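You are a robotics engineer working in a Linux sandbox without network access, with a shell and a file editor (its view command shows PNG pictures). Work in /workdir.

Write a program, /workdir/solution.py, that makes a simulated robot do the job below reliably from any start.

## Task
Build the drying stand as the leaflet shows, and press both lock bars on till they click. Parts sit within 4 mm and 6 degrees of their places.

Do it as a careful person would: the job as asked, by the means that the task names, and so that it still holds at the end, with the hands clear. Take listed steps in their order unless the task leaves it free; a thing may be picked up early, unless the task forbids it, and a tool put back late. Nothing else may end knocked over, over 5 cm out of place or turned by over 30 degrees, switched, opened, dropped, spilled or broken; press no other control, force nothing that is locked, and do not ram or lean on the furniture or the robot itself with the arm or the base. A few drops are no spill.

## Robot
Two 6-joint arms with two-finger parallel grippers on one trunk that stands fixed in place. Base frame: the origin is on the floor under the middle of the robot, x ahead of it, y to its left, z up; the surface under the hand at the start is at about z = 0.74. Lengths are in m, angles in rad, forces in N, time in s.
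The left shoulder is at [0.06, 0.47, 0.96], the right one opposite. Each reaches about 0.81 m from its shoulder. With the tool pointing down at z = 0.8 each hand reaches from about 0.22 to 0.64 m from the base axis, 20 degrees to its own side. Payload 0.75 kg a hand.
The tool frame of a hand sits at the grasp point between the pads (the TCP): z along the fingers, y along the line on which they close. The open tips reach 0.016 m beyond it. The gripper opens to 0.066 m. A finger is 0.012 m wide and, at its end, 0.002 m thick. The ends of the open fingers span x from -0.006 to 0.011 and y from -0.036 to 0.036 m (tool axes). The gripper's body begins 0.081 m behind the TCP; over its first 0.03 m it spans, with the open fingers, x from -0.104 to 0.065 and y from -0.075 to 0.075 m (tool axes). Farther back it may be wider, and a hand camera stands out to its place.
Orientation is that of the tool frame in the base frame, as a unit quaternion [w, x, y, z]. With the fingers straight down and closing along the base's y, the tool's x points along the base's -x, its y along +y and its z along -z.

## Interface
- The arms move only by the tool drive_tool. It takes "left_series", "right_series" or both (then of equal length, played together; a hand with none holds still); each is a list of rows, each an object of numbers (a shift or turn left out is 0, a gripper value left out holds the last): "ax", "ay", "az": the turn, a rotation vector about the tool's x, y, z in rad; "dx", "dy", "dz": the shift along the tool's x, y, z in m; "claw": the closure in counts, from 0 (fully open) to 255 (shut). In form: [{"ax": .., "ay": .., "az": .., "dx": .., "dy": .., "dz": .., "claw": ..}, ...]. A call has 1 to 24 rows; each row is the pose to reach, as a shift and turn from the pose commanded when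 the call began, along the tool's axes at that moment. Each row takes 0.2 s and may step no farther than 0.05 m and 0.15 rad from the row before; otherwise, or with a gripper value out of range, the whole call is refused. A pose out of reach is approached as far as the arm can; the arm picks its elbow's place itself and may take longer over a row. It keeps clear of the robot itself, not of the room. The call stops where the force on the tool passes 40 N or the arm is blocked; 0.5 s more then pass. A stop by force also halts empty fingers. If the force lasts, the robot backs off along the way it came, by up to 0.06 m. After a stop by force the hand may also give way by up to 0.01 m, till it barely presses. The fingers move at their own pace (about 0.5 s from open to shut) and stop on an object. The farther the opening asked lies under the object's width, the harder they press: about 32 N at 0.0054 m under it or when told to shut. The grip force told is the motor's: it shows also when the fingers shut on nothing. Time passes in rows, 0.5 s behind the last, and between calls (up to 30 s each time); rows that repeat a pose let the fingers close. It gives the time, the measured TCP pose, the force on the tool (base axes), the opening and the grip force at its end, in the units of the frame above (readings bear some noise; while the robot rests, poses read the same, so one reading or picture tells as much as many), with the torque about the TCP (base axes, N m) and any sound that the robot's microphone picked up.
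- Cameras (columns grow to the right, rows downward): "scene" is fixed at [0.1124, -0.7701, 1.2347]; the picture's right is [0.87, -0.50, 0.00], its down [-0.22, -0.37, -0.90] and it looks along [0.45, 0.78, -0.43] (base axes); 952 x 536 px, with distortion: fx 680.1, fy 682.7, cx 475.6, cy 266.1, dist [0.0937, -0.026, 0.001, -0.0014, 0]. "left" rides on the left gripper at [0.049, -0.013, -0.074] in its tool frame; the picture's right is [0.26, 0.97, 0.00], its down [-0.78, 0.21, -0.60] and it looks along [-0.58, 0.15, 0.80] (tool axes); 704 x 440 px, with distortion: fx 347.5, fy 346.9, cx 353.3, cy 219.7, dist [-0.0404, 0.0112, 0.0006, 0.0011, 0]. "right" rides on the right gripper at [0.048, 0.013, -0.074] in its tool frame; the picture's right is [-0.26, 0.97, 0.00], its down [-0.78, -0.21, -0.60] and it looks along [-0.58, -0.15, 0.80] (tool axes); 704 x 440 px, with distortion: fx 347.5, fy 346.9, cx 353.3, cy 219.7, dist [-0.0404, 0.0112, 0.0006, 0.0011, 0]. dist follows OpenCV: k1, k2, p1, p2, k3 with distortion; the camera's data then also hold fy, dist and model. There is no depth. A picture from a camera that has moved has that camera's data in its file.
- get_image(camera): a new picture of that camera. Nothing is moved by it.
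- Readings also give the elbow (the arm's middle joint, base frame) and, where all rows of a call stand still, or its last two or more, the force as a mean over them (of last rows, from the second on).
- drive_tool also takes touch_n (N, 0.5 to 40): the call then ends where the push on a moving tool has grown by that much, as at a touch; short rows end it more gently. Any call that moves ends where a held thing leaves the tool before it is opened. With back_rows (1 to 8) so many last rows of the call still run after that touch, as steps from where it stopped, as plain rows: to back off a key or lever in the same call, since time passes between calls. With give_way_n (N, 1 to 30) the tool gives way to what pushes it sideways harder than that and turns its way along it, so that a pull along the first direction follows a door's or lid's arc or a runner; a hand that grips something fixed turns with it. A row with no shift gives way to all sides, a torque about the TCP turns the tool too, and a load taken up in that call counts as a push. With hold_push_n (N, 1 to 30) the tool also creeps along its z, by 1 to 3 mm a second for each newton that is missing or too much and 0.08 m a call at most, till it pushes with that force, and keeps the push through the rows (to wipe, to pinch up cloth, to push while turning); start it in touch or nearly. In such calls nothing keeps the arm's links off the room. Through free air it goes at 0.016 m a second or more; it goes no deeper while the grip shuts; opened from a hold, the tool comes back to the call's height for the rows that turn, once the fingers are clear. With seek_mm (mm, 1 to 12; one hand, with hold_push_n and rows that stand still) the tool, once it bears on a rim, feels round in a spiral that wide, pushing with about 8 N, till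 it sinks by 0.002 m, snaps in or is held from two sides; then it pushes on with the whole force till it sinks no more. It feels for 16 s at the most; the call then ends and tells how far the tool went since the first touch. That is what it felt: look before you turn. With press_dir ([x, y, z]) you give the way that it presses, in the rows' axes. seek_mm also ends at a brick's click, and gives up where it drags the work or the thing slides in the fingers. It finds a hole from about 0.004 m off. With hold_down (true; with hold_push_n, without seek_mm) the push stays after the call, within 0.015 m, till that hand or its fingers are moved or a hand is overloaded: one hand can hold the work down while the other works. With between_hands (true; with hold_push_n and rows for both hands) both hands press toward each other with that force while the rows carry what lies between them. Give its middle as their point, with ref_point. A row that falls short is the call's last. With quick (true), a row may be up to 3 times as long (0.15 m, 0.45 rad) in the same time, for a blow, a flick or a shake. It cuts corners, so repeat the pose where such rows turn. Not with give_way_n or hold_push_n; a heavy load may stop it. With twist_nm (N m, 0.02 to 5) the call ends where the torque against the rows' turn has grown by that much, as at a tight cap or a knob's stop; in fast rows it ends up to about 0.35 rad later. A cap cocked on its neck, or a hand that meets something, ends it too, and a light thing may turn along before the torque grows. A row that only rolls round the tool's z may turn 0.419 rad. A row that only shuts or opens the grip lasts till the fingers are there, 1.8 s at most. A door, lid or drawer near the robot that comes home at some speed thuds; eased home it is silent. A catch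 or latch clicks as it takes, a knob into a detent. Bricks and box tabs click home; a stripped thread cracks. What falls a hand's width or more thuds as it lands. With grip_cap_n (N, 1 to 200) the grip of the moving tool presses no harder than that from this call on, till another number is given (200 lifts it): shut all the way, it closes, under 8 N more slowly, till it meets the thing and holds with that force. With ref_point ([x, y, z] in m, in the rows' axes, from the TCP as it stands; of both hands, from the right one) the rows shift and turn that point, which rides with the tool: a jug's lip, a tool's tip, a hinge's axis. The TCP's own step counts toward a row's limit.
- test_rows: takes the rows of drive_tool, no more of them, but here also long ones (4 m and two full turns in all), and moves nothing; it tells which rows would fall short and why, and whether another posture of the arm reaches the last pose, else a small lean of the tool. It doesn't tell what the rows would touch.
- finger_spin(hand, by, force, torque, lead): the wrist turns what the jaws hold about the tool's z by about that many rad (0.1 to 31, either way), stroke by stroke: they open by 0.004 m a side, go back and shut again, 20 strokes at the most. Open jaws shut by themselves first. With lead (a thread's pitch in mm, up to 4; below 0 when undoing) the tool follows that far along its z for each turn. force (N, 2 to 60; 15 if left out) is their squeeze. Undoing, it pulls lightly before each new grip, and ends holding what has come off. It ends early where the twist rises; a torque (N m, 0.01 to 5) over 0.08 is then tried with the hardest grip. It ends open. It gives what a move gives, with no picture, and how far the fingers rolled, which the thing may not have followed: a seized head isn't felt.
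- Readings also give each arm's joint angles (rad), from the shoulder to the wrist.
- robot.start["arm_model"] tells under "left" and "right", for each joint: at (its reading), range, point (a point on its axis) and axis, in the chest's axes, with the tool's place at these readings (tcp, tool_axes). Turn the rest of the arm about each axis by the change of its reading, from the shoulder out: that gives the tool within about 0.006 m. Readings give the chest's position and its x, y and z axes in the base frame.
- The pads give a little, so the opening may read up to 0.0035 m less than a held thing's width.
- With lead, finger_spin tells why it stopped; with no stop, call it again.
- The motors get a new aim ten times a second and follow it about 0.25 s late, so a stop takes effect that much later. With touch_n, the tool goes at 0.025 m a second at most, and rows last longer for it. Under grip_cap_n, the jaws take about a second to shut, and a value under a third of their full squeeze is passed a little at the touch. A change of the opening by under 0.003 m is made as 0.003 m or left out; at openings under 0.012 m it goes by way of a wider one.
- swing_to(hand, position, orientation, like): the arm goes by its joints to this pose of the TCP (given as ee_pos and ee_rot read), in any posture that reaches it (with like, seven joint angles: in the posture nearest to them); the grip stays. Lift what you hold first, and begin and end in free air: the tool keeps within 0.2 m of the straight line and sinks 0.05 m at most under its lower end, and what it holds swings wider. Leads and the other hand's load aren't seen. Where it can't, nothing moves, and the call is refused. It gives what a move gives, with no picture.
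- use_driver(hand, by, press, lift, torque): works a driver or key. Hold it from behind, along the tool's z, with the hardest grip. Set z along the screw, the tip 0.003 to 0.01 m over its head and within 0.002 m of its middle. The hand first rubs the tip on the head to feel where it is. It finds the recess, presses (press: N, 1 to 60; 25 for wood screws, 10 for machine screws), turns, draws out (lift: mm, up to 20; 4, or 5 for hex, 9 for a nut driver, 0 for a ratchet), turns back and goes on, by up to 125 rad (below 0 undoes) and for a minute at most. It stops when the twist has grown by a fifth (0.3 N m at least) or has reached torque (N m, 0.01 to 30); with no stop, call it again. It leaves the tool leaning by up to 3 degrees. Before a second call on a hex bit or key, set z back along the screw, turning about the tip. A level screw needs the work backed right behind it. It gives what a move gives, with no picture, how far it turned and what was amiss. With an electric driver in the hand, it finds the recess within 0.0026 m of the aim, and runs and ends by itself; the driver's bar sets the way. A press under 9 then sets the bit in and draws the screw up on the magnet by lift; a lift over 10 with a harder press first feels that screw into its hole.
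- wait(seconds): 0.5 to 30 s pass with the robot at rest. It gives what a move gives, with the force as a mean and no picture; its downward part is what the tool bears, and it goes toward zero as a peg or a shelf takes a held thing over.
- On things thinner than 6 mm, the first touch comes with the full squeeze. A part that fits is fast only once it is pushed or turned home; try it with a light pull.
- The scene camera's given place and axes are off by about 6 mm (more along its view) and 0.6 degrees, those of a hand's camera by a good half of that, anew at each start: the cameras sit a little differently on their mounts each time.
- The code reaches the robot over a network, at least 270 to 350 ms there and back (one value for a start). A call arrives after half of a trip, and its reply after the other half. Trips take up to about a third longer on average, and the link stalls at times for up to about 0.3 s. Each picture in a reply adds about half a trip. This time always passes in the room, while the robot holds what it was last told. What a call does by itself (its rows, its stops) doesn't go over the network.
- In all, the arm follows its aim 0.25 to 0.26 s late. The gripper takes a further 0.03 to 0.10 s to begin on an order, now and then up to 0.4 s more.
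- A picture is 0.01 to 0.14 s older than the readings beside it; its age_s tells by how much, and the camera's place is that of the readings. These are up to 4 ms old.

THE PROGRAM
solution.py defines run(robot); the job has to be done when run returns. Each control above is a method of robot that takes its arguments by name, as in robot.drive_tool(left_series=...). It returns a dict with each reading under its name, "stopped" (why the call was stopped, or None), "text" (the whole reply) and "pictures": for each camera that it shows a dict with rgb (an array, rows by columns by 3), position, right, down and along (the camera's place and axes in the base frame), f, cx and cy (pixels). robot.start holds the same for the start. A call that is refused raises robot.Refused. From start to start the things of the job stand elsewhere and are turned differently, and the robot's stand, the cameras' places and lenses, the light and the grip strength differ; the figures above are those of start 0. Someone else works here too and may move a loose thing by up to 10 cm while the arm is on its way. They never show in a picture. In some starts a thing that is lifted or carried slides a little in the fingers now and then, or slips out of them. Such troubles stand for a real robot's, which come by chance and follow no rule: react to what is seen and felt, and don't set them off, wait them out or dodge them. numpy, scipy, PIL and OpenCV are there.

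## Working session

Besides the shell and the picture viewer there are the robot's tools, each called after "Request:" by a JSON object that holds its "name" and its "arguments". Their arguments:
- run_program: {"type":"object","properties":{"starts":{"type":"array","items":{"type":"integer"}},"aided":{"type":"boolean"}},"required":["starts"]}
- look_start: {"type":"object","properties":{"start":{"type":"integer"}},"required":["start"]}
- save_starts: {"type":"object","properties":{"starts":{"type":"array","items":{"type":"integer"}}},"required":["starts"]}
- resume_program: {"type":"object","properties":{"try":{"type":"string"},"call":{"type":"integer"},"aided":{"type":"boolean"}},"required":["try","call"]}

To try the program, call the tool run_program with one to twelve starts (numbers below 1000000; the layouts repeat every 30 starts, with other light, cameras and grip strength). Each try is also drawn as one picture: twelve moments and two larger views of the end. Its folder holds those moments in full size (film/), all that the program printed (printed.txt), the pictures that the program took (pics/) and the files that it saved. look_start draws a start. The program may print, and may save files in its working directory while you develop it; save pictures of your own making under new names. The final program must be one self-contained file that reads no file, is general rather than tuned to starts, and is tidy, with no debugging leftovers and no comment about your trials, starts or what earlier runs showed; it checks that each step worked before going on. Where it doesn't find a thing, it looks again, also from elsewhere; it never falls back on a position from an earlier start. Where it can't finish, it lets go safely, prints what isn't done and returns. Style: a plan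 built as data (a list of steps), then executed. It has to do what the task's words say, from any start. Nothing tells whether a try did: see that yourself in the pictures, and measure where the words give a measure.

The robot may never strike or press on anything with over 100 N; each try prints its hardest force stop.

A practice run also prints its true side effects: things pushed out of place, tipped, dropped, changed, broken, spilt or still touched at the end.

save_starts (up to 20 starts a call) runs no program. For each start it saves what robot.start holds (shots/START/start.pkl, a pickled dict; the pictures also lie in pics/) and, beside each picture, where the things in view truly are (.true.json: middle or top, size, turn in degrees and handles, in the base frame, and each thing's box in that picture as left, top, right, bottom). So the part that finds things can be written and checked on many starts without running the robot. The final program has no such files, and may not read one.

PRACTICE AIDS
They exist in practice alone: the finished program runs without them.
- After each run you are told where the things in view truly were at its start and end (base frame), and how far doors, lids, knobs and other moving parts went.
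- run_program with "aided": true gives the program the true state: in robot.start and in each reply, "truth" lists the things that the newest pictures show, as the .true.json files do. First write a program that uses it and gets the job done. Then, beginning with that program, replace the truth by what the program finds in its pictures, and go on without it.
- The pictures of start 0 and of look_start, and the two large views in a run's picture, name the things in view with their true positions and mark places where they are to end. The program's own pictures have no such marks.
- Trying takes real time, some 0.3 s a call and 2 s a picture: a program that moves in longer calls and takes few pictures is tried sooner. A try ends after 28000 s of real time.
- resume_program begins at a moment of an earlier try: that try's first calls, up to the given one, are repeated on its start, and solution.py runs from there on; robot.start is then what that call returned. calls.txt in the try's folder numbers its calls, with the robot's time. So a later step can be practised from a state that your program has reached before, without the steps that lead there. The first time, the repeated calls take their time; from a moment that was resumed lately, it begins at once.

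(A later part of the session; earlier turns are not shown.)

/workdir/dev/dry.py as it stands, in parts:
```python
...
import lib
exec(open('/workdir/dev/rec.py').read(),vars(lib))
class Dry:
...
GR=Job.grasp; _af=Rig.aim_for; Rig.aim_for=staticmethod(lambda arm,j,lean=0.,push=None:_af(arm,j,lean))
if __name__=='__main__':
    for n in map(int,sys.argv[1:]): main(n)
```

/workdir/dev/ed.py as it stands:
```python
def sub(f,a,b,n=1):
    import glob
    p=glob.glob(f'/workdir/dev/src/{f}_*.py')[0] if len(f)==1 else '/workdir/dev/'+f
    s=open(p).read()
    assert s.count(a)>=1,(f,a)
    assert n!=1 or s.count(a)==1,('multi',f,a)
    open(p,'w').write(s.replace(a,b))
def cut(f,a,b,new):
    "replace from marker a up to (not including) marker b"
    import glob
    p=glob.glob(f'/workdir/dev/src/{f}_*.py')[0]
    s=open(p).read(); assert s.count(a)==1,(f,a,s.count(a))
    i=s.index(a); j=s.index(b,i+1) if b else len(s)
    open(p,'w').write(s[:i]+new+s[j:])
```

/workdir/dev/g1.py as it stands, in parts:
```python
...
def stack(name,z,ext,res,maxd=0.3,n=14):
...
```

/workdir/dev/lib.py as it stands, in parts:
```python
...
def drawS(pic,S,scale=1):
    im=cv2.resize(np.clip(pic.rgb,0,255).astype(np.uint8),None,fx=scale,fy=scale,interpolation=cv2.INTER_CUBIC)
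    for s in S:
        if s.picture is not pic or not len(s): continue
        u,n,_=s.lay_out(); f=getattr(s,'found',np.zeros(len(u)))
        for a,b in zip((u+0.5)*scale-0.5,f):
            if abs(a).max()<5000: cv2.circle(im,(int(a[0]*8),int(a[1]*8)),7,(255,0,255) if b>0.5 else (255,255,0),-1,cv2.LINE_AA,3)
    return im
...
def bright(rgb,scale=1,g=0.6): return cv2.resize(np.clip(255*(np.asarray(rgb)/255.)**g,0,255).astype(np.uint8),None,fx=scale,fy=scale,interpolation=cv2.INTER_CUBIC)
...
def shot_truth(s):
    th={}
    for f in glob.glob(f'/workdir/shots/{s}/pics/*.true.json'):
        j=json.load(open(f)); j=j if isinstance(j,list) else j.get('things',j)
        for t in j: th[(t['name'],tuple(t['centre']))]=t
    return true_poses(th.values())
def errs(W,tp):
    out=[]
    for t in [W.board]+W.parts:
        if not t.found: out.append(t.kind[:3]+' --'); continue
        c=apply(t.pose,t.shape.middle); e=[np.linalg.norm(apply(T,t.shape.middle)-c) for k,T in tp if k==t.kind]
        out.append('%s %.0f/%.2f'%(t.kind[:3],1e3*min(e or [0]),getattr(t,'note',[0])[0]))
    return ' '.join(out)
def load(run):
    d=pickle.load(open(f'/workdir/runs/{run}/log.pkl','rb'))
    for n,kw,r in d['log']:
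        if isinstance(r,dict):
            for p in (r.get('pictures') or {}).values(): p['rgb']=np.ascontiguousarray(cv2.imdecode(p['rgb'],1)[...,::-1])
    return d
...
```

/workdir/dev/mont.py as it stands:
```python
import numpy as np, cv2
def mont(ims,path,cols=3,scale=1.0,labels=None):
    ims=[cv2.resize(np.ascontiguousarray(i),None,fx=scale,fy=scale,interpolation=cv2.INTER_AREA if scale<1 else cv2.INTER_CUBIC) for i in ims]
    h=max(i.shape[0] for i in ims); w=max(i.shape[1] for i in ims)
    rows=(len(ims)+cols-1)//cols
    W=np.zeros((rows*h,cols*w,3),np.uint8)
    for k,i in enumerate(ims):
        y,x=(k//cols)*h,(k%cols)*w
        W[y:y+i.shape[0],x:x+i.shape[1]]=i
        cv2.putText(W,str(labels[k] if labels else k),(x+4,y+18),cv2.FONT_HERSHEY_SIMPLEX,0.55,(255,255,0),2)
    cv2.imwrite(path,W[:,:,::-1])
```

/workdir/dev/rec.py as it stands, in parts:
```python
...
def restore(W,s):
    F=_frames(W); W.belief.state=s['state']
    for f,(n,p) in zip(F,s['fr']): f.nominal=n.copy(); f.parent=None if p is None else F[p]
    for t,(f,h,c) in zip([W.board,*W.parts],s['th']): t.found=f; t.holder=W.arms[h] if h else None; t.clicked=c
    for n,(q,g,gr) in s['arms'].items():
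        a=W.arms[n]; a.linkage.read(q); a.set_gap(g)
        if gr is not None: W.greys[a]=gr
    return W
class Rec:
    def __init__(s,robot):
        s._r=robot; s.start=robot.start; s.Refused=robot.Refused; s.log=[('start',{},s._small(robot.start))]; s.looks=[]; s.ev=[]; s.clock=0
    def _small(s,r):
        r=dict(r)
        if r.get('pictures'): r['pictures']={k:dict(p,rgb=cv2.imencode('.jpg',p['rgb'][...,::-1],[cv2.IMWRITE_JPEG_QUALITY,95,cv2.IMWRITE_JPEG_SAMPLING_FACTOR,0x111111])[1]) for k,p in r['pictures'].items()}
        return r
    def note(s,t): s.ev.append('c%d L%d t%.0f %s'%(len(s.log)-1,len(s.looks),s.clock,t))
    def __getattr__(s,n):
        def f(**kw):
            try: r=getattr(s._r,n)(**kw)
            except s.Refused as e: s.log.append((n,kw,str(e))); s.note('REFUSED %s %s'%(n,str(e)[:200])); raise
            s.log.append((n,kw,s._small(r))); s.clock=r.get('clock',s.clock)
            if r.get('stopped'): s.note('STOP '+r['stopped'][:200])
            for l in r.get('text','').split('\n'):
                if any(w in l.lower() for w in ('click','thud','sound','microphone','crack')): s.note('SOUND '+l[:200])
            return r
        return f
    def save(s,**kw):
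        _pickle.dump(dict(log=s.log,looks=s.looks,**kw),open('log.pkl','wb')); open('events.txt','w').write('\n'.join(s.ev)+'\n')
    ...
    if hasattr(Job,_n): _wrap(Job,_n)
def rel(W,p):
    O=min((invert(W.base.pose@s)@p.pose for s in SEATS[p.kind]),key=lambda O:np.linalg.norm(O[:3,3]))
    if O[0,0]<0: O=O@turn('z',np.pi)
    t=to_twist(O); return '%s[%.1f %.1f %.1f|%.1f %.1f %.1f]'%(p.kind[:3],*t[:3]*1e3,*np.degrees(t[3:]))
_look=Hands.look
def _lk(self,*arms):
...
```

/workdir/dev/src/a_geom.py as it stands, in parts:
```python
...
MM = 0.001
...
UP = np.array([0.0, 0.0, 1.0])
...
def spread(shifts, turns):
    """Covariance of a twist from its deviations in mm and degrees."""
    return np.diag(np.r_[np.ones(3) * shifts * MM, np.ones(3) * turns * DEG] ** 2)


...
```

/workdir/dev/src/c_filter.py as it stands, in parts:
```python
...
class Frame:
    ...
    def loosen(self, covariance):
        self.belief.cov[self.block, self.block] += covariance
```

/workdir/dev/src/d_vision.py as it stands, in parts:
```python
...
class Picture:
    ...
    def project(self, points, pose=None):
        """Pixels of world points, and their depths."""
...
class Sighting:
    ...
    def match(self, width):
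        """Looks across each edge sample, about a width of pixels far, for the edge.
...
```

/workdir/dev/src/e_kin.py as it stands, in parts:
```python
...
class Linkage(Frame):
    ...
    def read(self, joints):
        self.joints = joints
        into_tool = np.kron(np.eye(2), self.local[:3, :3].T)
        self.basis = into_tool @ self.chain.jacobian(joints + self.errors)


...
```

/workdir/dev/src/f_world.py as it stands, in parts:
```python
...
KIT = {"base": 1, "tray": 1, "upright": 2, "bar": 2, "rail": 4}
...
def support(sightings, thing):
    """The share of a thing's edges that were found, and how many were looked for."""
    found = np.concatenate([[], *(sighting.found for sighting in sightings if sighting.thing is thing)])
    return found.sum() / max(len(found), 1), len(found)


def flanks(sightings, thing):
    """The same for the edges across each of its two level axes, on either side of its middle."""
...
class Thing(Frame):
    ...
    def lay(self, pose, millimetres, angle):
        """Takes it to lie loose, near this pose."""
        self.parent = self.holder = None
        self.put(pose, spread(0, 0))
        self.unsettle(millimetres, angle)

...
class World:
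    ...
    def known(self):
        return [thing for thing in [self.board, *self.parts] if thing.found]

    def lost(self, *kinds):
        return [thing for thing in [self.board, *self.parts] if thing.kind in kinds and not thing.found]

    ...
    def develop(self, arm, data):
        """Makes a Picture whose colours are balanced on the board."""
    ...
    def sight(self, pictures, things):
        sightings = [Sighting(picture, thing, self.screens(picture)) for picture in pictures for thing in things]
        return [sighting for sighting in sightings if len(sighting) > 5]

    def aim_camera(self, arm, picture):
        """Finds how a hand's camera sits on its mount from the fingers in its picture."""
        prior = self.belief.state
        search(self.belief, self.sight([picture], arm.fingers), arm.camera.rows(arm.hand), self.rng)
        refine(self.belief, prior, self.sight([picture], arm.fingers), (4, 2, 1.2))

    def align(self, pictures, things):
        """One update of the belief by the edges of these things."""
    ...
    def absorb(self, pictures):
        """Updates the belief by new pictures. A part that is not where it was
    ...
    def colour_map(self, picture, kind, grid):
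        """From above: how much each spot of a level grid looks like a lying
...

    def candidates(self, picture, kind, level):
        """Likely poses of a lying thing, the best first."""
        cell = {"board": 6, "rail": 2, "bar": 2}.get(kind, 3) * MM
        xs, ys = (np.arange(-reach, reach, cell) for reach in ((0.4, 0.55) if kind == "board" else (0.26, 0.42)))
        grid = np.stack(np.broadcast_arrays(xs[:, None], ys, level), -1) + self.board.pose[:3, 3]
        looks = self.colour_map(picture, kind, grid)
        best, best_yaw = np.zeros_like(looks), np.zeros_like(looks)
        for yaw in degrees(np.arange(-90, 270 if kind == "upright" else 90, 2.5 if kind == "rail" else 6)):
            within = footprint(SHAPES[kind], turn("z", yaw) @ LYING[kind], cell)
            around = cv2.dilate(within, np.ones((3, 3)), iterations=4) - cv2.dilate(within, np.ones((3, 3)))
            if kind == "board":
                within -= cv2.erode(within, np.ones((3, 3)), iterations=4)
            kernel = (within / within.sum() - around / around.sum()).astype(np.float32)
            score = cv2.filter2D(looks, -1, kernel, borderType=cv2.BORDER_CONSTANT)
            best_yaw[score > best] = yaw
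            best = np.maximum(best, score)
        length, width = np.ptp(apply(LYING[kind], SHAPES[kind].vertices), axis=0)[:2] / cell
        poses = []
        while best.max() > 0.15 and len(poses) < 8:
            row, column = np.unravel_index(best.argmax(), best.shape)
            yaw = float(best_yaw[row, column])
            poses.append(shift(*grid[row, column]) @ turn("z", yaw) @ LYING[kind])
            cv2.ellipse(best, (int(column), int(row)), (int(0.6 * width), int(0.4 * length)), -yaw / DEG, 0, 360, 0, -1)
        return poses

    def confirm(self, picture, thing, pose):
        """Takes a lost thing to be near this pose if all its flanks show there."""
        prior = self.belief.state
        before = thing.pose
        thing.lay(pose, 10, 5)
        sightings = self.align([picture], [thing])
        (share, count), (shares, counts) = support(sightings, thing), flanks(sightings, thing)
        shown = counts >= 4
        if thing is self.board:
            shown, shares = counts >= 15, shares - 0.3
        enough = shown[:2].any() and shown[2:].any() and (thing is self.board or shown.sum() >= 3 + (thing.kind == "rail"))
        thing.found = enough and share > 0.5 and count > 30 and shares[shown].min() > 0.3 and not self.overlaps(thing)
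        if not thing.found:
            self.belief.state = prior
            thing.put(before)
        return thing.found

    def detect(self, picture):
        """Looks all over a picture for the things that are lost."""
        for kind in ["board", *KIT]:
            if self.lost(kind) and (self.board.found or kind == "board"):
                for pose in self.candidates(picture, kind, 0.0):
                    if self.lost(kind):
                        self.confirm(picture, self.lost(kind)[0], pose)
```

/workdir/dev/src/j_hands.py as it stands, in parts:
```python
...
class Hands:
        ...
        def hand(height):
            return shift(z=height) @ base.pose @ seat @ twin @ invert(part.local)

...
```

Request:
{"name": "run_program", "arguments": {"starts": [1,2,4,7,8,25], "aided": true}}

```text
start 1: the program ran to its end; ended at 308 s after 111 calls; force stops 0; side effects: none; picture: runs/010_start1/film.png
truly, at the start (base frame, m): bamboo stand base middle [0.593, -0.044, 0.758], turned -83.0 degrees; drip tray middle [0.318, -0.04, 0.76], turned -88.0 degrees; stand upright middle [0.325, -0.248, 0.752], turned 3.0 degrees; stand upright middle [0.521, -0.248, 0.752], turned 3.0 degrees; bamboo rail middle [0.403, 0.219, 0.756], turned 0.0 degrees; bamboo rail middle [0.403, 0.185, 0.756], turned 0.0 degrees; bamboo rail middle [0.403, 0.151, 0.756], turned 0.0 degrees; bamboo rail middle [0.403, 0.117, 0.756], turned 0.0 degrees; lock bar middle [0.318, 0.076, 0.753], turned -90.0 degrees; lock bar middle [0.318, -0.156, 0.753], turned -90.0 degrees; stand parts board middle [0.423, -0.04, 0.748], turned -90.0 degrees; yellow t-shirt middle [0.471, 0.399, 0.772], its own corners (two of the hem, then the upper outer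 ends) [[0.392, 0.395, 0.741], [0.464, 0.403, 0.741], [0.52, 0.301, 0.741], [0.416, 0.476, 0.741]], the middle of its top edge [0.555, 0.377, 0.745], 20% lying open
truly, at the end (base frame, m): bamboo stand base middle [0.593, -0.044, 0.758], turned -83.0 degrees; drip tray middle [0.318, -0.04, 0.76], turned -88.0 degrees; stand upright middle [0.325, -0.248, 0.752], turned 3.0 degrees; stand upright middle [0.521, -0.248, 0.752], turned 3.0 degrees; bamboo rail middle [0.403, 0.219, 0.756], turned 0.0 degrees; bamboo rail middle [0.403, 0.185, 0.756], turned 0.0 degrees; bamboo rail middle [0.403, 0.151, 0.756], turned 0.0 degrees; bamboo rail middle [0.403, 0.117, 0.756], turned 0.0 degrees; lock bar middle [0.318, 0.076, 0.753], turned -90.0 degrees; lock bar middle [0.318, -0.156, 0.753], turned -90.0 degrees; stand parts board middle [0.423, -0.04, 0.748], turned -90.0 degrees; yellow t-shirt middle [0.471, 0.399, 0.772], its own corners (two of the hem, then the upper outer ends) [[0.392, 0.395, 0.741], [0.464, 0.403, 0.741], [0.52, 0.301, 0.741], [0.416, 0.476, 0.741]], the middle of its top edge [0.555, 0.377, 0.745], 20% lying open

start 2: the program ran to its end; ended at 307 s after 172 calls; force stops 0; side effects: none; picture: runs/010_start2/film.png
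truly, at the start (base frame, m): bamboo stand base middle [0.483, -0.04, 0.758], turned -90.0 degrees; drip tray middle [0.318, -0.04, 0.76], turned -88.0 degrees; stand upright middle [0.326, -0.248, 0.752], turned 2.0 degrees; stand upright middle [0.522, -0.248, 0.752], turned 2.0 degrees; bamboo rail middle [0.403, 0.219, 0.756], turned 0.0 degrees; bamboo rail middle [0.403, 0.185, 0.756], turned 0.0 degrees; bamboo rail middle [0.403, 0.151, 0.756], turned 0.0 degrees; bamboo rail middle [0.403, 0.117, 0.756], turned 0.0 degrees; lock bar middle [0.318, 0.076, 0.753], turned -90.0 degrees; lock bar middle [0.318, -0.156, 0.753], turned -90.0 degrees; stand parts board middle [0.423, -0.04, 0.748], turned -90.0 degrees; yellow t-shirt middle [0.471, 0.4, 0.772], its own corners (two of the hem, then the upper outer ends) [[0.392, 0.395, 0.741], [0.464, 0.404, 0.741], [0.52, 0.301, 0.741], [0.416, 0.476, 0.741]], the middle of its top edge [0.555, 0.377, 0.745], 20% lying open
truly, at the end (base frame, m): bamboo stand base middle [0.479, -0.034, 0.758], turned -89.0 degrees; drip tray middle [0.48, -0.035, 0.779], turned -89.0 degrees; stand upright middle [0.478, 0.066, 0.834], turned 91.0 degrees; stand upright middle [0.522, -0.248, 0.752], turned -1.0 degrees; bamboo rail middle [0.403, 0.219, 0.756], turned 0.0 degrees; bamboo rail middle [0.403, 0.185, 0.756], turned 0.0 degrees; bamboo rail middle [0.403, 0.151, 0.756], turned 0.0 degrees; bamboo rail middle [0.403, 0.117, 0.756], turned 0.0 degrees; lock bar middle [0.318, 0.076, 0.753], turned -90.0 degrees; lock bar middle [0.318, -0.156, 0.753], turned -90.0 degrees; stand parts board middle [0.423, -0.04, 0.748], turned -90.0 degrees; drying stand leaflet middle [0.77, -0.029, 0.873], turned -96.0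 degrees; yellow t-shirt middle [0.471, 0.4, 0.772], its own corners (two of the hem, then the upper outer ends) [[0.392, 0.395, 0.741], [0.464, 0.404, 0.741], [0.52, 0.301, 0.741], [0.416, 0.476, 0.741]], the middle of its top edge [0.555, 0.377, 0.745], 20% lying open

start 4: the program ran to its end; ended at 91 s after 46 calls; force stops 0; side effects: none; picture: runs/010_start4/film.png
truly, at the start (base frame, m): bamboo stand base middle [0.533, 0.06, 0.758], turned -90.0 degrees; drip tray middle [0.368, 0.06, 0.76], turned -88.0 degrees; stand upright middle [0.375, -0.148, 0.752], turned 2.0 degrees; stand upright middle [0.571, -0.148, 0.752], turned 2.0 degrees; bamboo rail middle [0.453, 0.319, 0.756], turned 0.0 degrees; bamboo rail middle [0.453, 0.285, 0.756], turned 0.0 degrees; bamboo rail middle [0.453, 0.251, 0.756], turned 0.0 degrees; bamboo rail middle [0.453, 0.217, 0.756], turned 0.0 degrees; lock bar middle [0.368, 0.176, 0.753], turned -90.0 degrees; lock bar middle [0.368, -0.056, 0.753], turned -90.0 degrees; stand parts board middle [0.473, 0.06, 0.748], turned -90.0 degrees; yellow t-shirt middle [0.521, 0.499, 0.772], its own corners (two of the hem, then the upper outer ends) [[0.442, 0.495, 0.741], [0.514, 0.503, 0.741], [0.57, 0.401, 0.741], [0.466, 0.576, 0.741]], the middle of its top edge [0.605, 0.477, 0.745], 20% lying open; blue mailer right front ear middle [0.509, -0.034, 0.541], turned to -0.0 degrees (shut 90.0, open 0.0)
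truly, at the end (base frame, m): bamboo stand base middle [0.533, 0.06, 0.758], turned -90.0 degrees; drip tray middle [0.533, 0.061, 0.779], turned -90.0 degrees; stand upright middle [0.376, -0.148, 0.752], turned 2.0 degrees; stand upright middle [0.572, -0.148, 0.752], turned 2.0 degrees; bamboo rail middle [0.453, 0.319, 0.756], turned 0.0 degrees; bamboo rail middle [0.453, 0.285, 0.756], turned 0.0 degrees; bamboo rail middle [0.453, 0.251, 0.756], turned 0.0 degrees; bamboo rail middle [0.453, 0.217, 0.756], turned 0.0 degrees; lock bar middle [0.368, 0.176, 0.753], turned -90.0 degrees; lock bar middle [0.368, -0.056, 0.753], turned -90.0 degrees; stand parts board middle [0.473, 0.06, 0.748], turned -90.0 degrees; drying stand leaflet middle [0.808, 0.077, 0.873], turned -90.0 degrees; blue mailer front wall middle [0.508, 0.095, 0.541], turned to 0.0 degrees (shut 90.0, open 0.0); blue mailer right front ear middle [0.509, -0.034, 0.541], turned to -0.0 degrees (shut 90.0, open 0.0); blue mailer right outer wall middle [0.603, -0.04, 0.541], turned to 0.0 degrees (shut 90.0, open 0.0); blue mailer right wall top middle [0.603, -0.075, 0.541], turned to 0.0 degrees (shut 90.0, open 0.0)
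truly, parts that move: blue mailer right front ear turns from 90 (shut) to 0 (open) degrees: -0 at the start, -0 to -0 on the way, -0 at the end; blue mailer front wall turns from 90 (shut) to 0 (open) degrees: 0 at the start, 0 to 0 on the way, 0 at the end; blue mailer right outer wall turns from 90 (shut) to 0 (open) degrees: 0 at the start, 0 to 0 on the way, 0 at the end; blue mailer right wall top turns from 90 (shut) to 0 (open) degrees: 0 at the start, 0 to 0 on the way, 0 at the end; blue mailer right inner wall turns from 90 (shut) to 0 (open) degrees: 0 at the start, 0 to 0 on the way, 0 at the end

start 7: the program ran to its end; ended at 233 s after 88 calls; force stops 0; side effects: none; picture: runs/010_start7/film.png
truly, at the start (base frame, m): bamboo stand base middle [0.483, -0.14, 0.758], turned -90.0 degrees; drip tray middle [0.318, -0.14, 0.76], turned -88.0 degrees; stand upright middle [0.326, -0.348, 0.752], turned 2.0 degrees; stand upright middle [0.522, -0.348, 0.752], turned 2.0 degrees; bamboo rail middle [0.403, 0.119, 0.756], turned 0.0 degrees; bamboo rail middle [0.403, 0.085, 0.756], turned 0.0 degrees; bamboo rail middle [0.403, 0.051, 0.756], turned 0.0 degrees; bamboo rail middle [0.403, 0.017, 0.756], turned 0.0 degrees; lock bar middle [0.318, -0.024, 0.753], turned -90.0 degrees; lock bar middle [0.318, -0.256, 0.753], turned -90.0 degrees; stand parts board middle [0.423, -0.14, 0.748], turned -90.0 degrees; yellow t-shirt middle [0.471, 0.3, 0.772], its own corners (two of the hem, then the upper outer ends) [[0.392, 0.295, 0.741], [0.464, 0.304, 0.741], [0.52, 0.201, 0.741], [0.416, 0.376, 0.741]], the middle of its top edge [0.555, 0.277, 0.745], 20% lying open
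truly, at the end (base frame, m): bamboo stand base middle [0.483, -0.14, 0.758], turned -90.0 degrees; drip tray middle [0.318, -0.14, 0.76], turned -88.0 degrees; stand upright middle [0.326, -0.348, 0.752], turned 2.0 degrees; stand upright middle [0.522, -0.348, 0.752], turned 2.0 degrees; bamboo rail middle [0.403, 0.119, 0.756], turned 0.0 degrees; bamboo rail middle [0.403, 0.085, 0.756], turned 0.0 degrees; bamboo rail middle [0.403, 0.051, 0.756], turned 0.0 degrees; bamboo rail middle [0.403, 0.017, 0.756], turned 0.0 degrees; lock bar middle [0.318, -0.024, 0.753], turned -90.0 degrees; lock bar middle [0.318, -0.256, 0.753], turned -90.0 degrees; yellow t-shirt middle [0.471, 0.3, 0.772], its own corners (two of the hem, then the upper outer ends) [[0.392, 0.295, 0.741], [0.464, 0.304, 0.741], [0.52, 0.201, 0.741], [0.416, 0.376, 0.741]], the middle of its top edge [0.555, 0.277, 0.745], 20% lying open; folded yellow t-shirt middle [0.498, 0.561, 0.771], turned -89.0 degrees; drying stand leaflet middle [0.753, -0.179, 0.873], turned -91.0 degrees; folded yellow t-shirt middle [0.508, 0.565, 0.75], turned -91.0 degrees

start 8: the program ran to its end; ended at 288 s after 155 calls; force stops 0; side effects: none; picture: runs/010_start8/film.png
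truly, at the start (base frame, m): bamboo stand base middle [0.483, 0.01, 0.758], turned -90.0 degrees; drip tray middle [0.318, 0.01, 0.76], turned -88.0 degrees; stand upright middle [0.325, -0.198, 0.752], turned 2.0 degrees; stand upright middle [0.521, -0.198, 0.752], turned 2.0 degrees; bamboo rail middle [0.403, 0.269, 0.756], turned 0.0 degrees; bamboo rail middle [0.403, 0.235, 0.756], turned 0.0 degrees; bamboo rail middle [0.403, 0.201, 0.756], turned 0.0 degrees; bamboo rail middle [0.403, 0.167, 0.756], turned 0.0 degrees; lock bar middle [0.318, 0.126, 0.753], turned -90.0 degrees; lock bar middle [0.318, -0.106, 0.753], turned -90.0 degrees; stand parts board middle [0.423, 0.01, 0.748], turned -90.0 degrees; yellow t-shirt middle [0.471, 0.449, 0.772], its own corners (two of the hem, then the upper outer ends) [[0.392, 0.445, 0.741], [0.464, 0.453, 0.741], [0.52, 0.351, 0.741], [0.416, 0.526, 0.741]], the middle of its top edge [0.555, 0.427, 0.745], 20% lying open; drying stand leaflet middle [0.757, 0.056, 0.873], turned -89.0 degrees
truly, at the end (base frame, m): bamboo stand base middle [0.476, 0.02, 0.758], turned -89.0 degrees; drip tray middle [0.477, 0.019, 0.779], turned -89.0 degrees; stand upright middle [0.475, 0.12, 0.834], turned 91.0 degrees; stand upright middle [0.521, -0.198, 0.752], turned -175.0 degrees; bamboo rail middle [0.403, 0.269, 0.756], turned 0.0 degrees; bamboo rail middle [0.403, 0.235, 0.756], turned 0.0 degrees; bamboo rail middle [0.403, 0.201, 0.756], turned 0.0 degrees; bamboo rail middle [0.403, 0.167, 0.756], turned 0.0 degrees; lock bar middle [0.318, 0.126, 0.753], turned -90.0 degrees; lock bar middle [0.318, -0.106, 0.753], turned -90.0 degrees; stand parts board middle [0.423, 0.01, 0.748], turned -90.0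 degrees; drying stand leaflet middle [0.757, 0.056, 0.873], turned -89.0 degrees; yellow t-shirt middle [0.471, 0.449, 0.772], its own corners (two of the hem, then the upper outer ends) [[0.392, 0.445, 0.741], [0.464, 0.453, 0.741], [0.52, 0.351, 0.741], [0.416, 0.526, 0.741]], the middle of its top edge [0.555, 0.427, 0.745], 20% lying open; wipe carton middle [0.528, 0.405, 0.549], turned 0.0 degrees

start 25: the program ran to its end; ended at 422 s after 210 calls; force stops 0; side effects: none; picture: runs/010_start25/film.png
truly, at the start (base frame, m): bamboo stand base middle [0.538, 0.02, 0.758], turned 153.0 degrees; drip tray middle [0.318, 0.01, 0.76], turned -88.0 degrees; stand upright middle [0.325, -0.198, 0.752], turned 2.0 degrees; stand upright middle [0.521, -0.198, 0.752], turned 2.0 degrees; bamboo rail middle [0.403, 0.269, 0.756], turned 0.0 degrees; bamboo rail middle [0.403, 0.235, 0.756], turned 0.0 degrees; bamboo rail middle [0.403, 0.201, 0.756], turned 0.0 degrees; bamboo rail middle [0.403, 0.167, 0.756], turned 0.0 degrees; lock bar middle [0.318, 0.126, 0.753], turned -90.0 degrees; lock bar middle [0.318, -0.106, 0.753], turned -90.0 degrees; yellow t-shirt middle [0.471, 0.449, 0.772], its own corners (two of the hem, then the upper outer ends) [[0.392, 0.445, 0.741], [0.464, 0.453, 0.741], [0.52, 0.351, 0.741], [0.416, 0.526, 0.741]], the middle of its top edge [0.555, 0.427, 0.745], 20% lying open; stand parts board middle [0.423, 0.01, 0.748], turned -90.0 degrees
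truly, at the end (base frame, m): bamboo stand base middle [0.507, 0.028, 0.758], turned 108.0 degrees; drip tray middle [0.507, 0.029, 0.779], turned -72.0 degrees; stand upright middle [0.538, -0.068, 0.834], turned -72.0 degrees; stand upright middle [0.522, -0.198, 0.752], turned 1.0 degrees; bamboo rail middle [0.403, 0.269, 0.756], turned 0.0 degrees; bamboo rail middle [0.403, 0.235, 0.756], turned 0.0 degrees; bamboo rail middle [0.403, 0.201, 0.756], turned 0.0 degrees; bamboo rail middle [0.424, 0.166, 0.756], turned 0.0 degrees; lock bar middle [0.318, 0.126, 0.753], turned -90.0 degrees; lock bar middle [0.318, -0.106, 0.753], turned -90.0 degrees; stand parts board middle [0.423, 0.01, 0.748], turned -90.0 degrees; drying stand leaflet middle [0.786, 0.01, 0.873], turned -90.0 degrees
```

```bash
cd /workdir/runs; cut -c1-170 010_start2/events.txt | head -75; for s in 1 4 7 8 25 2; do echo == $s; grep -v '^ *$' 010_start$s/printed.txt | cut -c1-120 | uniq -c; done
```

```text
c4 L0 t2   look l+r 0.2s   LOST:board LOST:base LOST:tray LOST:upright LOST:upright LO
c4 L1 t2 search base tray upright bar rail
c7 L1 t12   look l 0.1s   LOST:board LOST:base LOST:tray LOST:upright LOST:upright LO
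c10 L2 t22   look r 0.7s rai6:0.51/50  LOST:rail
c14 L3 t35   look l 0.3s   LOST:rail
c16 L4 t40   look l 0.2s   LOST:rail
c16 L5 t40 grasp right tray#1 cost 0.6 lean 35 roll -0
c18 L5 t46   look r 0.4s bas0:0.55/60 
c19 L6 t50     glide err [-1.2 -1.4 -1.1] F [ 3.  1. -3.] gap 26.0 
c20 L6 t50   look r 0.3s  
c21 L7 t53     glide err [-1.3  0.   0.3] F [ 1.  1. -0.] gap 26.0 
c23 L7 t56     glide err [-0.7 -0.6 -1.4] F [ 2.  4. -3.] gap 11.0 tra[0.3 -166.5 -6.5|0.1 0.1 2.1]
c24 L7 t58     glide err [-0.1 -1.5 -2. ] F [-1. -0. -3.] gap 11.0 tra[30.2 -164.9 33.8|-0.1 -0.2 2.0]
c24 L7 t58 insert right [0.   0.   0.02]
c25 L7 t61 watch left  
c28 L7 t66   look r+l 0.5s tra1:0.82/282 tra[2.7 0.2 34.7|-0.1 0.2 -0.4]
c29 L8 t70     glide err [ 0.2 -1.8  0.5] F [-6. -5. -2.] gap 11.0 tra[1.9 0.1 12.5|-0.2 -0.0 0.1]
c31 L8 t70   look r+l 0.3s tra1:0.76/281 tra[1.9 -0.3 9.9|-0.2 -0.8 0.2]
c32 L9 t73     glide err [-0.1  0.6  1.6] F [ 6.  4. -1.] gap 11.0 tra[-0.7 -0.1 8.2|0.2 0.1 0.2]
c33 L9 t74     glide err [ 0.3 -0.4  0.8] F [ 2.  0. -2.] gap 11.0 tra[0.5 0.4 7.3|0.1 -0.0 -0.0]
c34 L9 t76     glide err [0.9 0.8 2.7] F [-6. -4.  1.] gap 11.0 tra[-0.9 0.9 1.8|0.2 0.2 0.2]
c36 L9 t76   look r+l 0.4s tra1:0.84/210 tra[-1.0 1.0 1.6|0.3 0.4 0.0]
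c37 L10 t79     glide err [-0.  -0.  -2.8] F [ 8.  5. -3.] gap 11.0 tra[-0.9 0.9 3.8|0.2 0.4 -0.1]
c39 L10 t79   look r+l 0.3s tra1:0.80/250 tra[-1.0 1.0 3.4|0.1 0.3 -0.2]
c40 L11 t82     glide err [-0.5 -0.6 -2.8] F [ 8.  6. -5.] gap 11.0 tra[0.7 -0.6 3.7|-0.2 -0.2 0.0]
c41 L11 t84     glide err [-0.6 -0.2 -2.3] F [ 3.  2. -3.] gap 11.0 tra[0.3 -0.6 4.2|-0.2 -0.0 0.1]
c42 L11 t85     glide err [-0.9 -0.7 -1.9] F [ 4.  3. -4.] gap 11.0 tra[0.8 -1.1 4.6|-0.3 -0.2 0.1]
c43 L11 t87     glide err [-0.5 -0.8 -0.9] F [ 6.  5. -4.] gap 11.0 tra[0.8 -0.5 5.6|-0.0 -0.0 0.1]
c44 L11 t88     glide err [ 0.  -0.8  2.4] F [-8. -5. -0.] gap 11.0 tra[0.8 0.0 1.4|0.1 -0.0 0.0]
c46 L11 t88   look r+l 0.4s tra1:0.85/211 tra[0.9 0.0 1.3|0.1 -0.0 0.0]
c47 L12 t92     glide err [ 0.1 -0.5  0.7] F [-6. -4.  6.] gap 11.0 tra[0.5 0.2 0.8|0.1 0.1 0.0]
c47 L12 t92 open_fingers right 0.026000000000000002
c49 L12 t94 back_off right
c50 L12 t97     glide err [ 0.4 -0.7 -1. ] F [ 3.  2. -1.] gap 26.0 
c52 L12 t97   look r+l 0.3s  
c52 L13 t97 grasp right upright#3 cost 2.0 lean 30 roll -0
c54 L13 t110   look r 0.2s  
c55 L14 t114     glide err [0.1 1.1 0.4] F [ 4.  1. -1.] gap 56.0 
c56 L14 t114   look r 0.2s  
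c57 L15 t117     glide err [0.6 0.7 0.8] F [ 3.  2. -2.] gap 56.0 
c59 L15 t120     glide err [-1.  -0.2 -0.8] F [ 2.  1. -4.] gap 43.2 upr[108.9 -242.0 19.8|-69.2 -69.6 -68.8]
c60 L15 t122     glide err [-1.  -1.3 -0.2] F [-6. -4. -1.] gap 43.2 upr[109.8 -216.7 63.6|-69.9 69.2 69.2]
c60 L15 t122 insert right [-0.1  0.   0. ]
c63 L15 t136 watch left  
c67 L15 t144   look r+l 0.8s upr3:0.64/362 upr[2.9 -0.6 57.1|-0.4 -0.6 0.2]
c68 L16 t148     glide err [-0.1 -0.2 -0.9] F [ 1.  0. -1.] gap 43.2 upr[1.0 -0.1 31.0|-0.0 -0.4 0.2]
c70 L16 t148   look r+l 0.7s upr2:0.55/59 upr3:0.61/472 upr[0.5 -0.1 31.1|-0.1 -0.6 0.1]
c71 L17 t151     glide err [-1.3  0.6  0.3] F [-2. -1. -2.] gap 43.2 upr[-0.4 -1.4 26.8|-0.0 -0.1 0.3]
c72 L17 t153     glide err [-0.7  0.2 -0.5] F [-2. -1. -1.] gap 43.2 upr[0.1 -0.3 25.9|0.3 -0.1 0.2]
c73 L17 t154     glide err [ 1.1 -0.2  4.6] F [ 6.  2. -0.] gap 43.2 upr[-0.4 0.9 22.7|-0.1 0.4 -0.2]
c75 L17 t154   look r+l 0.4s upr3:0.61/453 upr[-0.8 1.1 22.2|0.0 0.4 -0.1]
c76 L18 t158     glide err [-0.5 -0.9 -0.9] F [ 4.  3. -2.] gap 43.2 upr[0.4 0.9 26.3|0.2 0.2 -0.1]
c78 L18 t158   look r+l 0.7s upr3:0.60/469 upr[0.8 0.8 26.8|0.1 -0.0 -0.1]
c79 L19 t161     glide err [ 0.6 -0.5  0.8] F [ 0.  0. -2.] gap 43.2 upr[0.5 0.6 27.3|-0.0 0.1 -0.3]
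c80 L19 t163     glide err [-0.3 -0.7  0.1] F [ 1.  1. -2.] gap 43.2 upr[1.1 0.1 26.5|0.3 -0.2 0.2]
c81 L19 t164     glide err [ 0.4 -0.9 -0.2] F [ 1.  1. -2.] gap 43.2 upr[1.4 0.6 26.2|0.1 -0.3 -0.1]
c82 L19 t166     glide err [-0.2 -0.4 -0.6] F [-6. -4. -2.] gap 43.2 upr[0.6 -0.5 25.9|-0.2 -0.1 0.0]
c83 L19 t168     glide err [ 0.1 -0.4 -1.4] F [-2. -1. -2.] gap 43.2 upr[0.8 -0.2 16.6|-0.2 -0.2 -0.1]
c85 L19 t168   look r+l 0.7s upr3:0.61/446 upr[0.5 0.0 16.5|-0.1 -0.2 -0.1]
c86 L20 t172     glide err [0.6 0.2 5.8] F [6. 3. 9.] gap 43.2 upr[-1.1 0.6 5.9|-0.1 0.5 -0.2]
c86 L20 t172 open_fingers right 0.056
c88 L20 t174 back_off right
c89 L20 t177     glide err [0.2 0.  0.9] F [-3. -1. -1.] gap 56.0 
c91 L20 t177   look r+l 0.4s  
c91 L21 t177 grasp left upright#3 cost 0.7 lean 55 roll 0
c93 L21 t182   look l 0.2s  
c94 L22 t186     glide err [-0.4  0.6  0.1] F [-2.  0. -0.] gap 56.0 
c95 L22 t186   look l 0.3s upr3:0.54/160 
c96 L23 t189     glide err [-0.1  0.4  0.4] F [-1.  0. -1.] gap 56.0 
c98 L23 t192     glide err [-0.5  0.1 -1.3] F [-0.  0. -3.] gap 43.2 upr[0.8 -0.1 18.2|0.1 -0.1 -0.4]
c99 L23 t195     glide err [-1.1  0.1 -2.7] F [ 1. -1. -2.] gap 43.2 upr[-40.4 -0.3 45.3|0.2 -0.1 -0.6]
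c99 L23 t195 insert left [-0.1  0.   0. ]
c100 L23 t197 watch right  
c103 L23 t200   look l+r 0.8s upr3:0.56/313 upr[1.1 -0.8 53.1|0.0 -0.4 -0.0]
c104 L24 t204     glide err [-1.   0.5 -1.6] F [ 4. -2. -2.] gap 43.2 upr[-0.7 -1.2 30.4|-0.2 0.1 0.0]
== 1
      1 Not done: find the parts; bring the base's recess within reach; lay the tray into the base; bring the base within reach 
== 4
      4 stand upright 1 in its slot: no hand can bring a upright to its place
      1 Not done: stand upright 1 in its slot; stand upright 2 in its slot; lay rail 1 into its notches; lay rail 2 into its not
== 7
      1 Not done: find the parts; bring the base's recess within reach; lay the tray into the base; bring the base within reach 
== 8
      1 lay the tray into the base: the tray is not where it was
      1 Not done: stand upright 1 in its slot; stand upright 2 in its slot; lay rail 1 into its notches; lay rail 2 into its not
== 25
      1 Not done: stand upright 1 in its slot; stand upright 2 in its slot; lay rail 1 into its notches; lay rail 2 into its not
== 2
      1 Not done: stand upright 1 in its slot; stand upright 2 in its slot; lay rail 1 into its notches; lay rail 2 into its not
```

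```bash
cd /workdir/dev; cat > v.py <<'EOF'
"v.py RUN look-indices... [r = recompute absorb, d = also detect]"
from lib import *
_s=open('/workdir/dev/rec.py').read(); exec(_s[:_s.index('class Rec')]); exec(_s[_s.index('def rel('):_s.index('_look=Hands')])
def at(d,k,when='before'):
    L=d['looks'][k]; W=restore(World(),L[when]); P=[]; tp=[]
    for i,n in enumerate(L['arms']):
        r=d['log'][L['call']+i][2]; a=W.arms[n]
        if when=='before': a.hand.loosen(spread(0.1,0.06))
        P.append(W.develop(a,r['pictures'][n])); tp+=r.get('truth',[])
    return W,P,tp
def over(W,P,scale=1):
    S=W.sight(P,W.known())
    for x in S: x.match(1.2)
    return [drawS(p,S,scale) for p in P]
if __name__=='__main__':
    ims=[]; A=sys.argv[1:]
    for a in A:
        if '_' in a: d=load(a.replace('_','_start'))
        if not a.isdigit(): continue
        W,P,tp=at(d,int(a),'before' if 'r' in A or 'd' in A else 'after')
        if 'r' in A or 'd' in A: W.absorb(P)
        if 'd' in A: W.detect(P[0])
        ims+=[bright(p.rgb,g=0.8) for p in P] if 'raw' in A else over(W,P)
    mont(ims,'m0.png',3 if len(ims)>4 else 2,0.85 if len(ims)>4 else 1)
EOF
python v.py 010_1 1 2 3 010_7 1 2 3
```

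```text
(no output)
```

View /workdir/dev/m0.png

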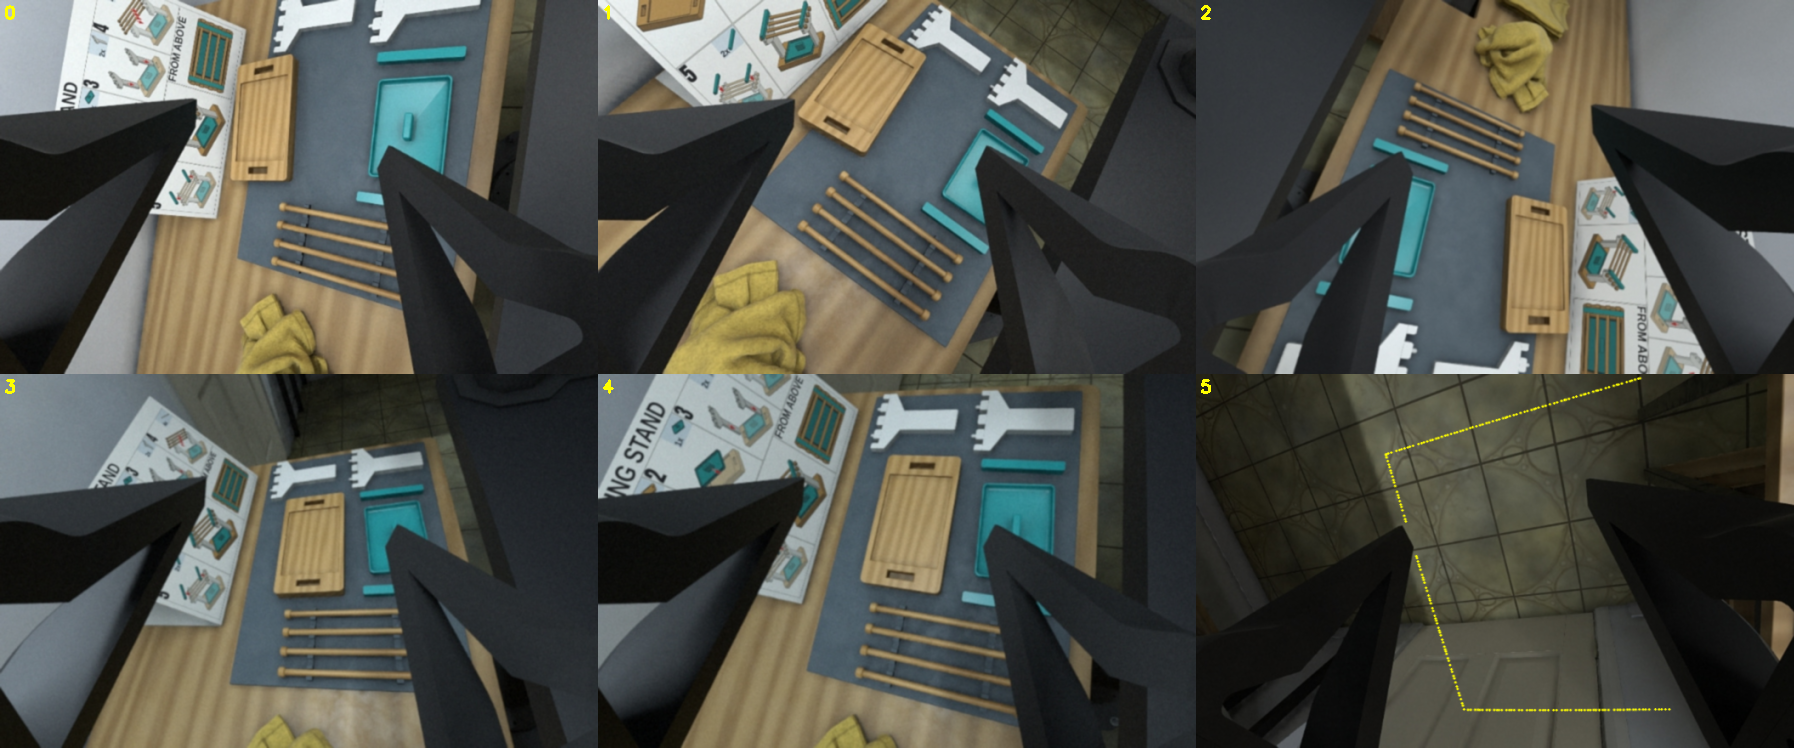

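```bash
cd /workdir/dev; cat > t.py <<'EOF'
from v import *
ims=[]
for run,k in [('010_start1',1),('010_start1',2),('010_start7',1),('010_start7',2)]:
    d=load(run); W,P,tp=at(d,k); p=P[0]; a=W.arms[d['looks'][k]['arms'][0]]; W.aim_camera(a,p)
    ims.append(np.dstack([p.colours['grey']*255]*3).astype(np.uint8)[::2,::2]); print(run,k,W.greys[a])
    for T in W.candidates(p,'board',0):
        st=W.belief.state; b=W.board.pose; W.board.lay(T,10,5); S=W.align([p],[W.board]); print('  ',xyy(T),xyy(W.board.pose),np.round(support(S,W.board),2),*np.round(flanks(S,W.board),2))
        if len(ims)%3: ims.append(drawS(p,S)[::2,::2].copy())
        W.belief.state=st; W.board.nominal=b
    while len(ims)%3: ims.append(ims[-1]*0)
mont(ims,'m0.png',3,1)
EOF
python t.py
```

```text
010_start1 1 [ 88.8073 102.3484 111.7605]
   (0.394 0.038 6) (0.406 0.040 2) [  0.49 252.  ] [0.87 0.43 0.57 0.05] [54. 80. 66. 52.]
   (0.220 -0.064 -84) (0.228 -0.062 -87) [  0.5 140. ] [0.54 0.63 0.   0.36] [29. 52.  0. 59.]
   (0.646 -0.016 -84) (0.651 -0.022 -83) [  0.35 206.  ] [0.27 0.32 0.49 0.21] [61. 66. 68. 11.]
   (0.580 -0.178 6) (0.577 -0.169 4) [  0.37 171.  ] [0.5  0.28 0.   0.32] [63. 58.  0. 50.]
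010_start1 2 [ 84.6517  97.5375 106.2854]
   (0.328 -0.100 6) (0.326 -0.099 9) [  0.44 173.  ] [0.   0.36 0.78 0.23] [ 0. 75. 48. 50.]
   (0.574 -0.076 6) (0.569 -0.070 5) [  0.45 189.  ] [0.4  0.24 0.79 0.44] [74. 38. 33. 44.]
   (0.406 0.344 0) (0.404 0.347 1) [  0.54 111.  ] [0.71 0.87 0.38 0.  ] [33. 14. 64.  0.]
010_start7 1 [74.6355 88.5874 95.634 ]
   (0.376 -0.088 0) (0.390 -0.118 -3) [  0.83 175.  ] [0.87 0.86 0.74 0.86] [12. 65. 47. 51.]
   (0.646 -0.160 -84) (0.641 -0.157 -86) [  0.46 156.  ] [0.35 0.56 0.53 0.  ] [65. 43. 48.  0.]
   (0.190 -0.088 0) (0.192 -0.108 -4) [  0.54 112.  ] [0.   0.35 0.81 0.87] [ 0. 69. 23. 20.]
010_start7 2 [72.2242 86.9545 95.1432]
   (0.316 -0.184 -90) (0.319 -0.171 -91) [  0.69 182.  ] [0.53 0.65 0.   0.87] [50. 72.  0. 60.]
   (0.406 -0.010 6) (0.407 -0.014 1) [  0.54 208.  ] [0.3  0.68 0.5  0.  ] [41. 95. 70.  2.]
   (0.664 -0.184 -90) (0.651 -0.165 -88) [  0.39 229.  ] [0.32 0.44 0.48 0.2 ] [62. 77. 68. 22.]
   (0.124 -0.034 -90) (0.128 -0.038 -91) [  0.53 131.  ] [0.88 0.56 0.   0.39] [25. 39.  0. 67.]
   (0.826 -0.016 -84) (0.832 -0.021 -87) [  0.3 172. ] [0.3  0.11 0.49 0.21] [31. 64. 68.  9.]
   (0.424 -0.538 0) (0.424 -0.545 1) [  0.68 116.  ] [0.74 0.66 0.   0.67] [26. 24.  0. 66.]
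```

View /workdir/dev/m0.png

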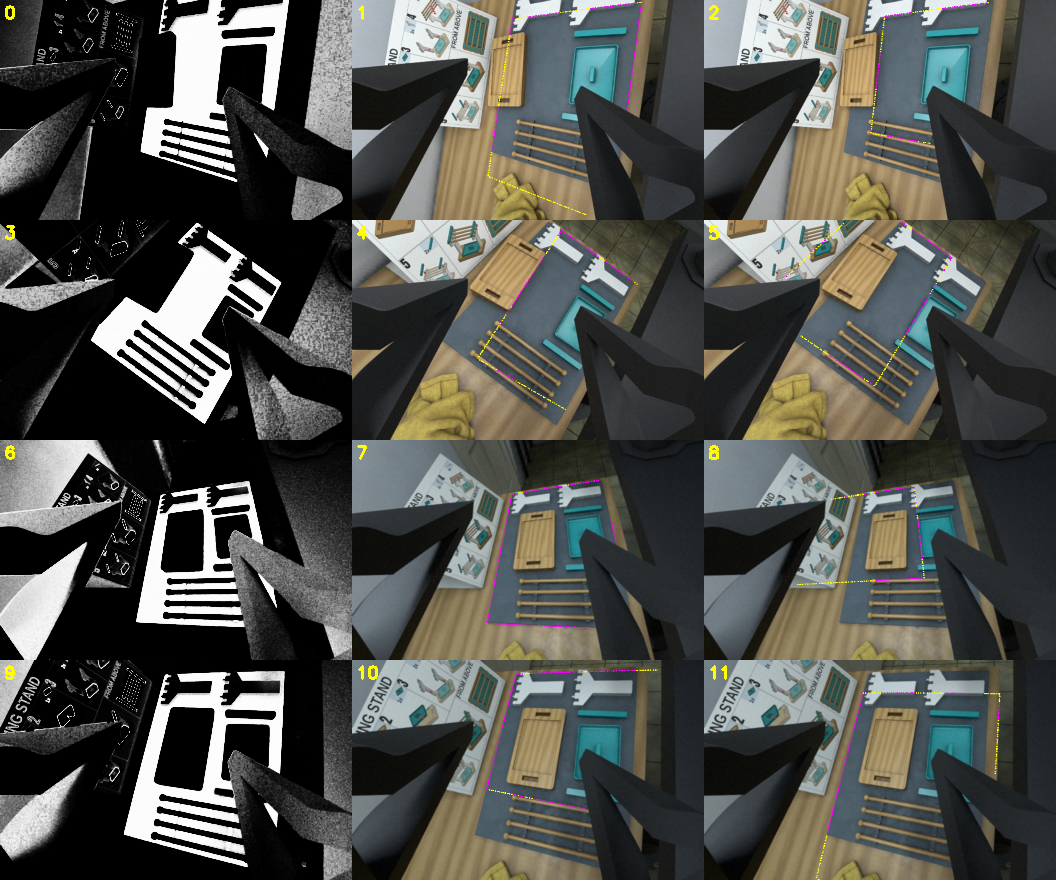

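```bash
cd /workdir/dev; python - <<'EOF'
from ed import *
sub('f','''            if kind == "board":
                within -= cv2.erode(within, np.ones((3, 3)), iterations=4)
''','')
sub('f','''        if thing is self.board:
            shown, shares = counts >= 15, shares - 0.3
''','')
sub('f','''shown[:2].any() and shown[2:].any() and (thing is self.board or shown.sum() >= 3 + (thing.kind == "rail"))''','''shown.sum() >= 3 + (thing.kind == "rail")''')
cut('f','    def candidates(self','        best, best_yaw','''    def grid(self, cell, reach):
        """Level points about the board's middle."""
        xs, ys = (np.arange(-each, each, cell) for each in reach)
        return np.stack(np.broadcast_arrays(xs[:, None], ys, 0.0), -1) + self.board.pose[:3, 3]

    def fill_board(self, picture):
        """Leaves only the largest grey region in a picture's grey map, with its holes filled."""
        grid = self.grid(3 * MM, (0.33, 0.48))
        _, labels = cv2.connectedComponents((self.colour_map(picture, "board", grid) > 0.4).astype(np.uint8))
        points = grid[labels == 1 + np.bincount(labels.ravel(), minlength=2)[1:].argmax()]
        picture.colours["grey"] = np.zeros_like(picture.colours["grey"])
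        if len(points):
            cv2.fillConvexPoly(picture.colours["grey"], cv2.convexHull(picture.project(points)[0].astype(np.int32)), 1)

    def candidates(self, picture, kind, level):
        """Likely poses of a lying thing, the best first."""
        cell = {"board": 6, "rail": 2, "bar": 2}.get(kind, 3) * MM
        grid = self.grid(cell, (0.4, 0.55) if kind == "board" else (0.26, 0.42)) + level * UP
        looks = self.colour_map(picture, kind, grid)
''')
cut('f','    def detect(self',None,'''    def detect(self, picture):
        """Looks all over a picture for the things that are lost."""
        if not self.board.found:
            self.fill_board(picture)
            if not any(self.confirm(picture, self.board, pose) for pose in self.candidates(picture, "board", 0.0)[:1]):
                return
        for kind in KIT:
            for pose in self.candidates(picture, kind, 0.0) if self.lost(kind) else []:
                if self.lost(kind):
                    self.confirm(picture, self.lost(kind)[0], pose)


''')
EOF
cat > t.py <<'EOF'
from v import *
for s in (1,7,2,4,8,25):
  d=load(f'010_start{s}'); tp=shot_truth(s)
  for k in range(1,5):
    W,P,_=at(d,k); p=P[0]; a=W.arms[d['looks'][k]['arms'][0]]
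    if W.board.found: continue
    W.aim_camera(a,p); W.detect(p); S=W.align([p],[W.board]); print(s,k,np.round(flanks(S,W.board)[0],2),errs(W,tp).replace('/0.00',''))
EOF
python t.py; python v.py 010_2 9 18 19 20 raw
```

```text
1 1 [0.16 0.41 0.45 0.11] boa -- bas -- tra -- upr -- upr -- bar -- bar -- rai -- rai -- rai -- rai --
1 2 [0.78 0.37 0.74 0.85] boa -- bas -- tra -- upr -- upr -- bar -- bar -- rai -- rai -- rai -- rai --
1 3 [0.87 0.75 0.   0.85] boa 14 bas 20 tra 11 upr -- upr -- bar 7 bar -- rai 6 rai 7 rai 8 rai 6
1 4 [0.77 0.79 0.8  0.44] boa 29 bas 12 tra 31 upr 35 upr 33 bar 32 bar 30 rai 20 rai 22 rai -- rai --
7 1 [0.83 0.88 0.85 0.71] boa 15 bas 13 tra 13 upr 14 upr 17 bar -- bar -- rai -- rai -- rai -- rai --
7 2 [0.75 0.87 0.83 0.85] boa 17 bas 17 tra 16 upr 17 upr 16 bar 16 bar -- rai -- rai -- rai -- rai --
2 1 [0.68 0.89 0.87 0.66] boa 17 bas 17 tra 17 upr 13 upr 12 bar 16 bar 18 rai 20 rai 20 rai 19 rai --
4 1 [0.8  0.8  0.76 0.5 ] boa 22 bas 22 tra 23 upr 22 upr 22 bar 22 bar -- rai -- rai -- rai -- rai --
4 2 [0.82 0.81 0.59 0.61] boa 14 bas 13 tra 12 upr 12 upr 12 bar 12 bar -- rai -- rai -- rai -- rai --
8 1 [0.85 0.89 0.87 0.  ] boa 20 bas 19 tra 19 upr 22 upr 21 bar 19 bar -- rai -- rai -- rai -- rai --
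25 1 [0.8  0.89 0.87 0.  ] boa 15 bas 16 tra 13 upr 17 upr 20 bar 14 bar 11 rai -- rai -- rai -- rai --
```

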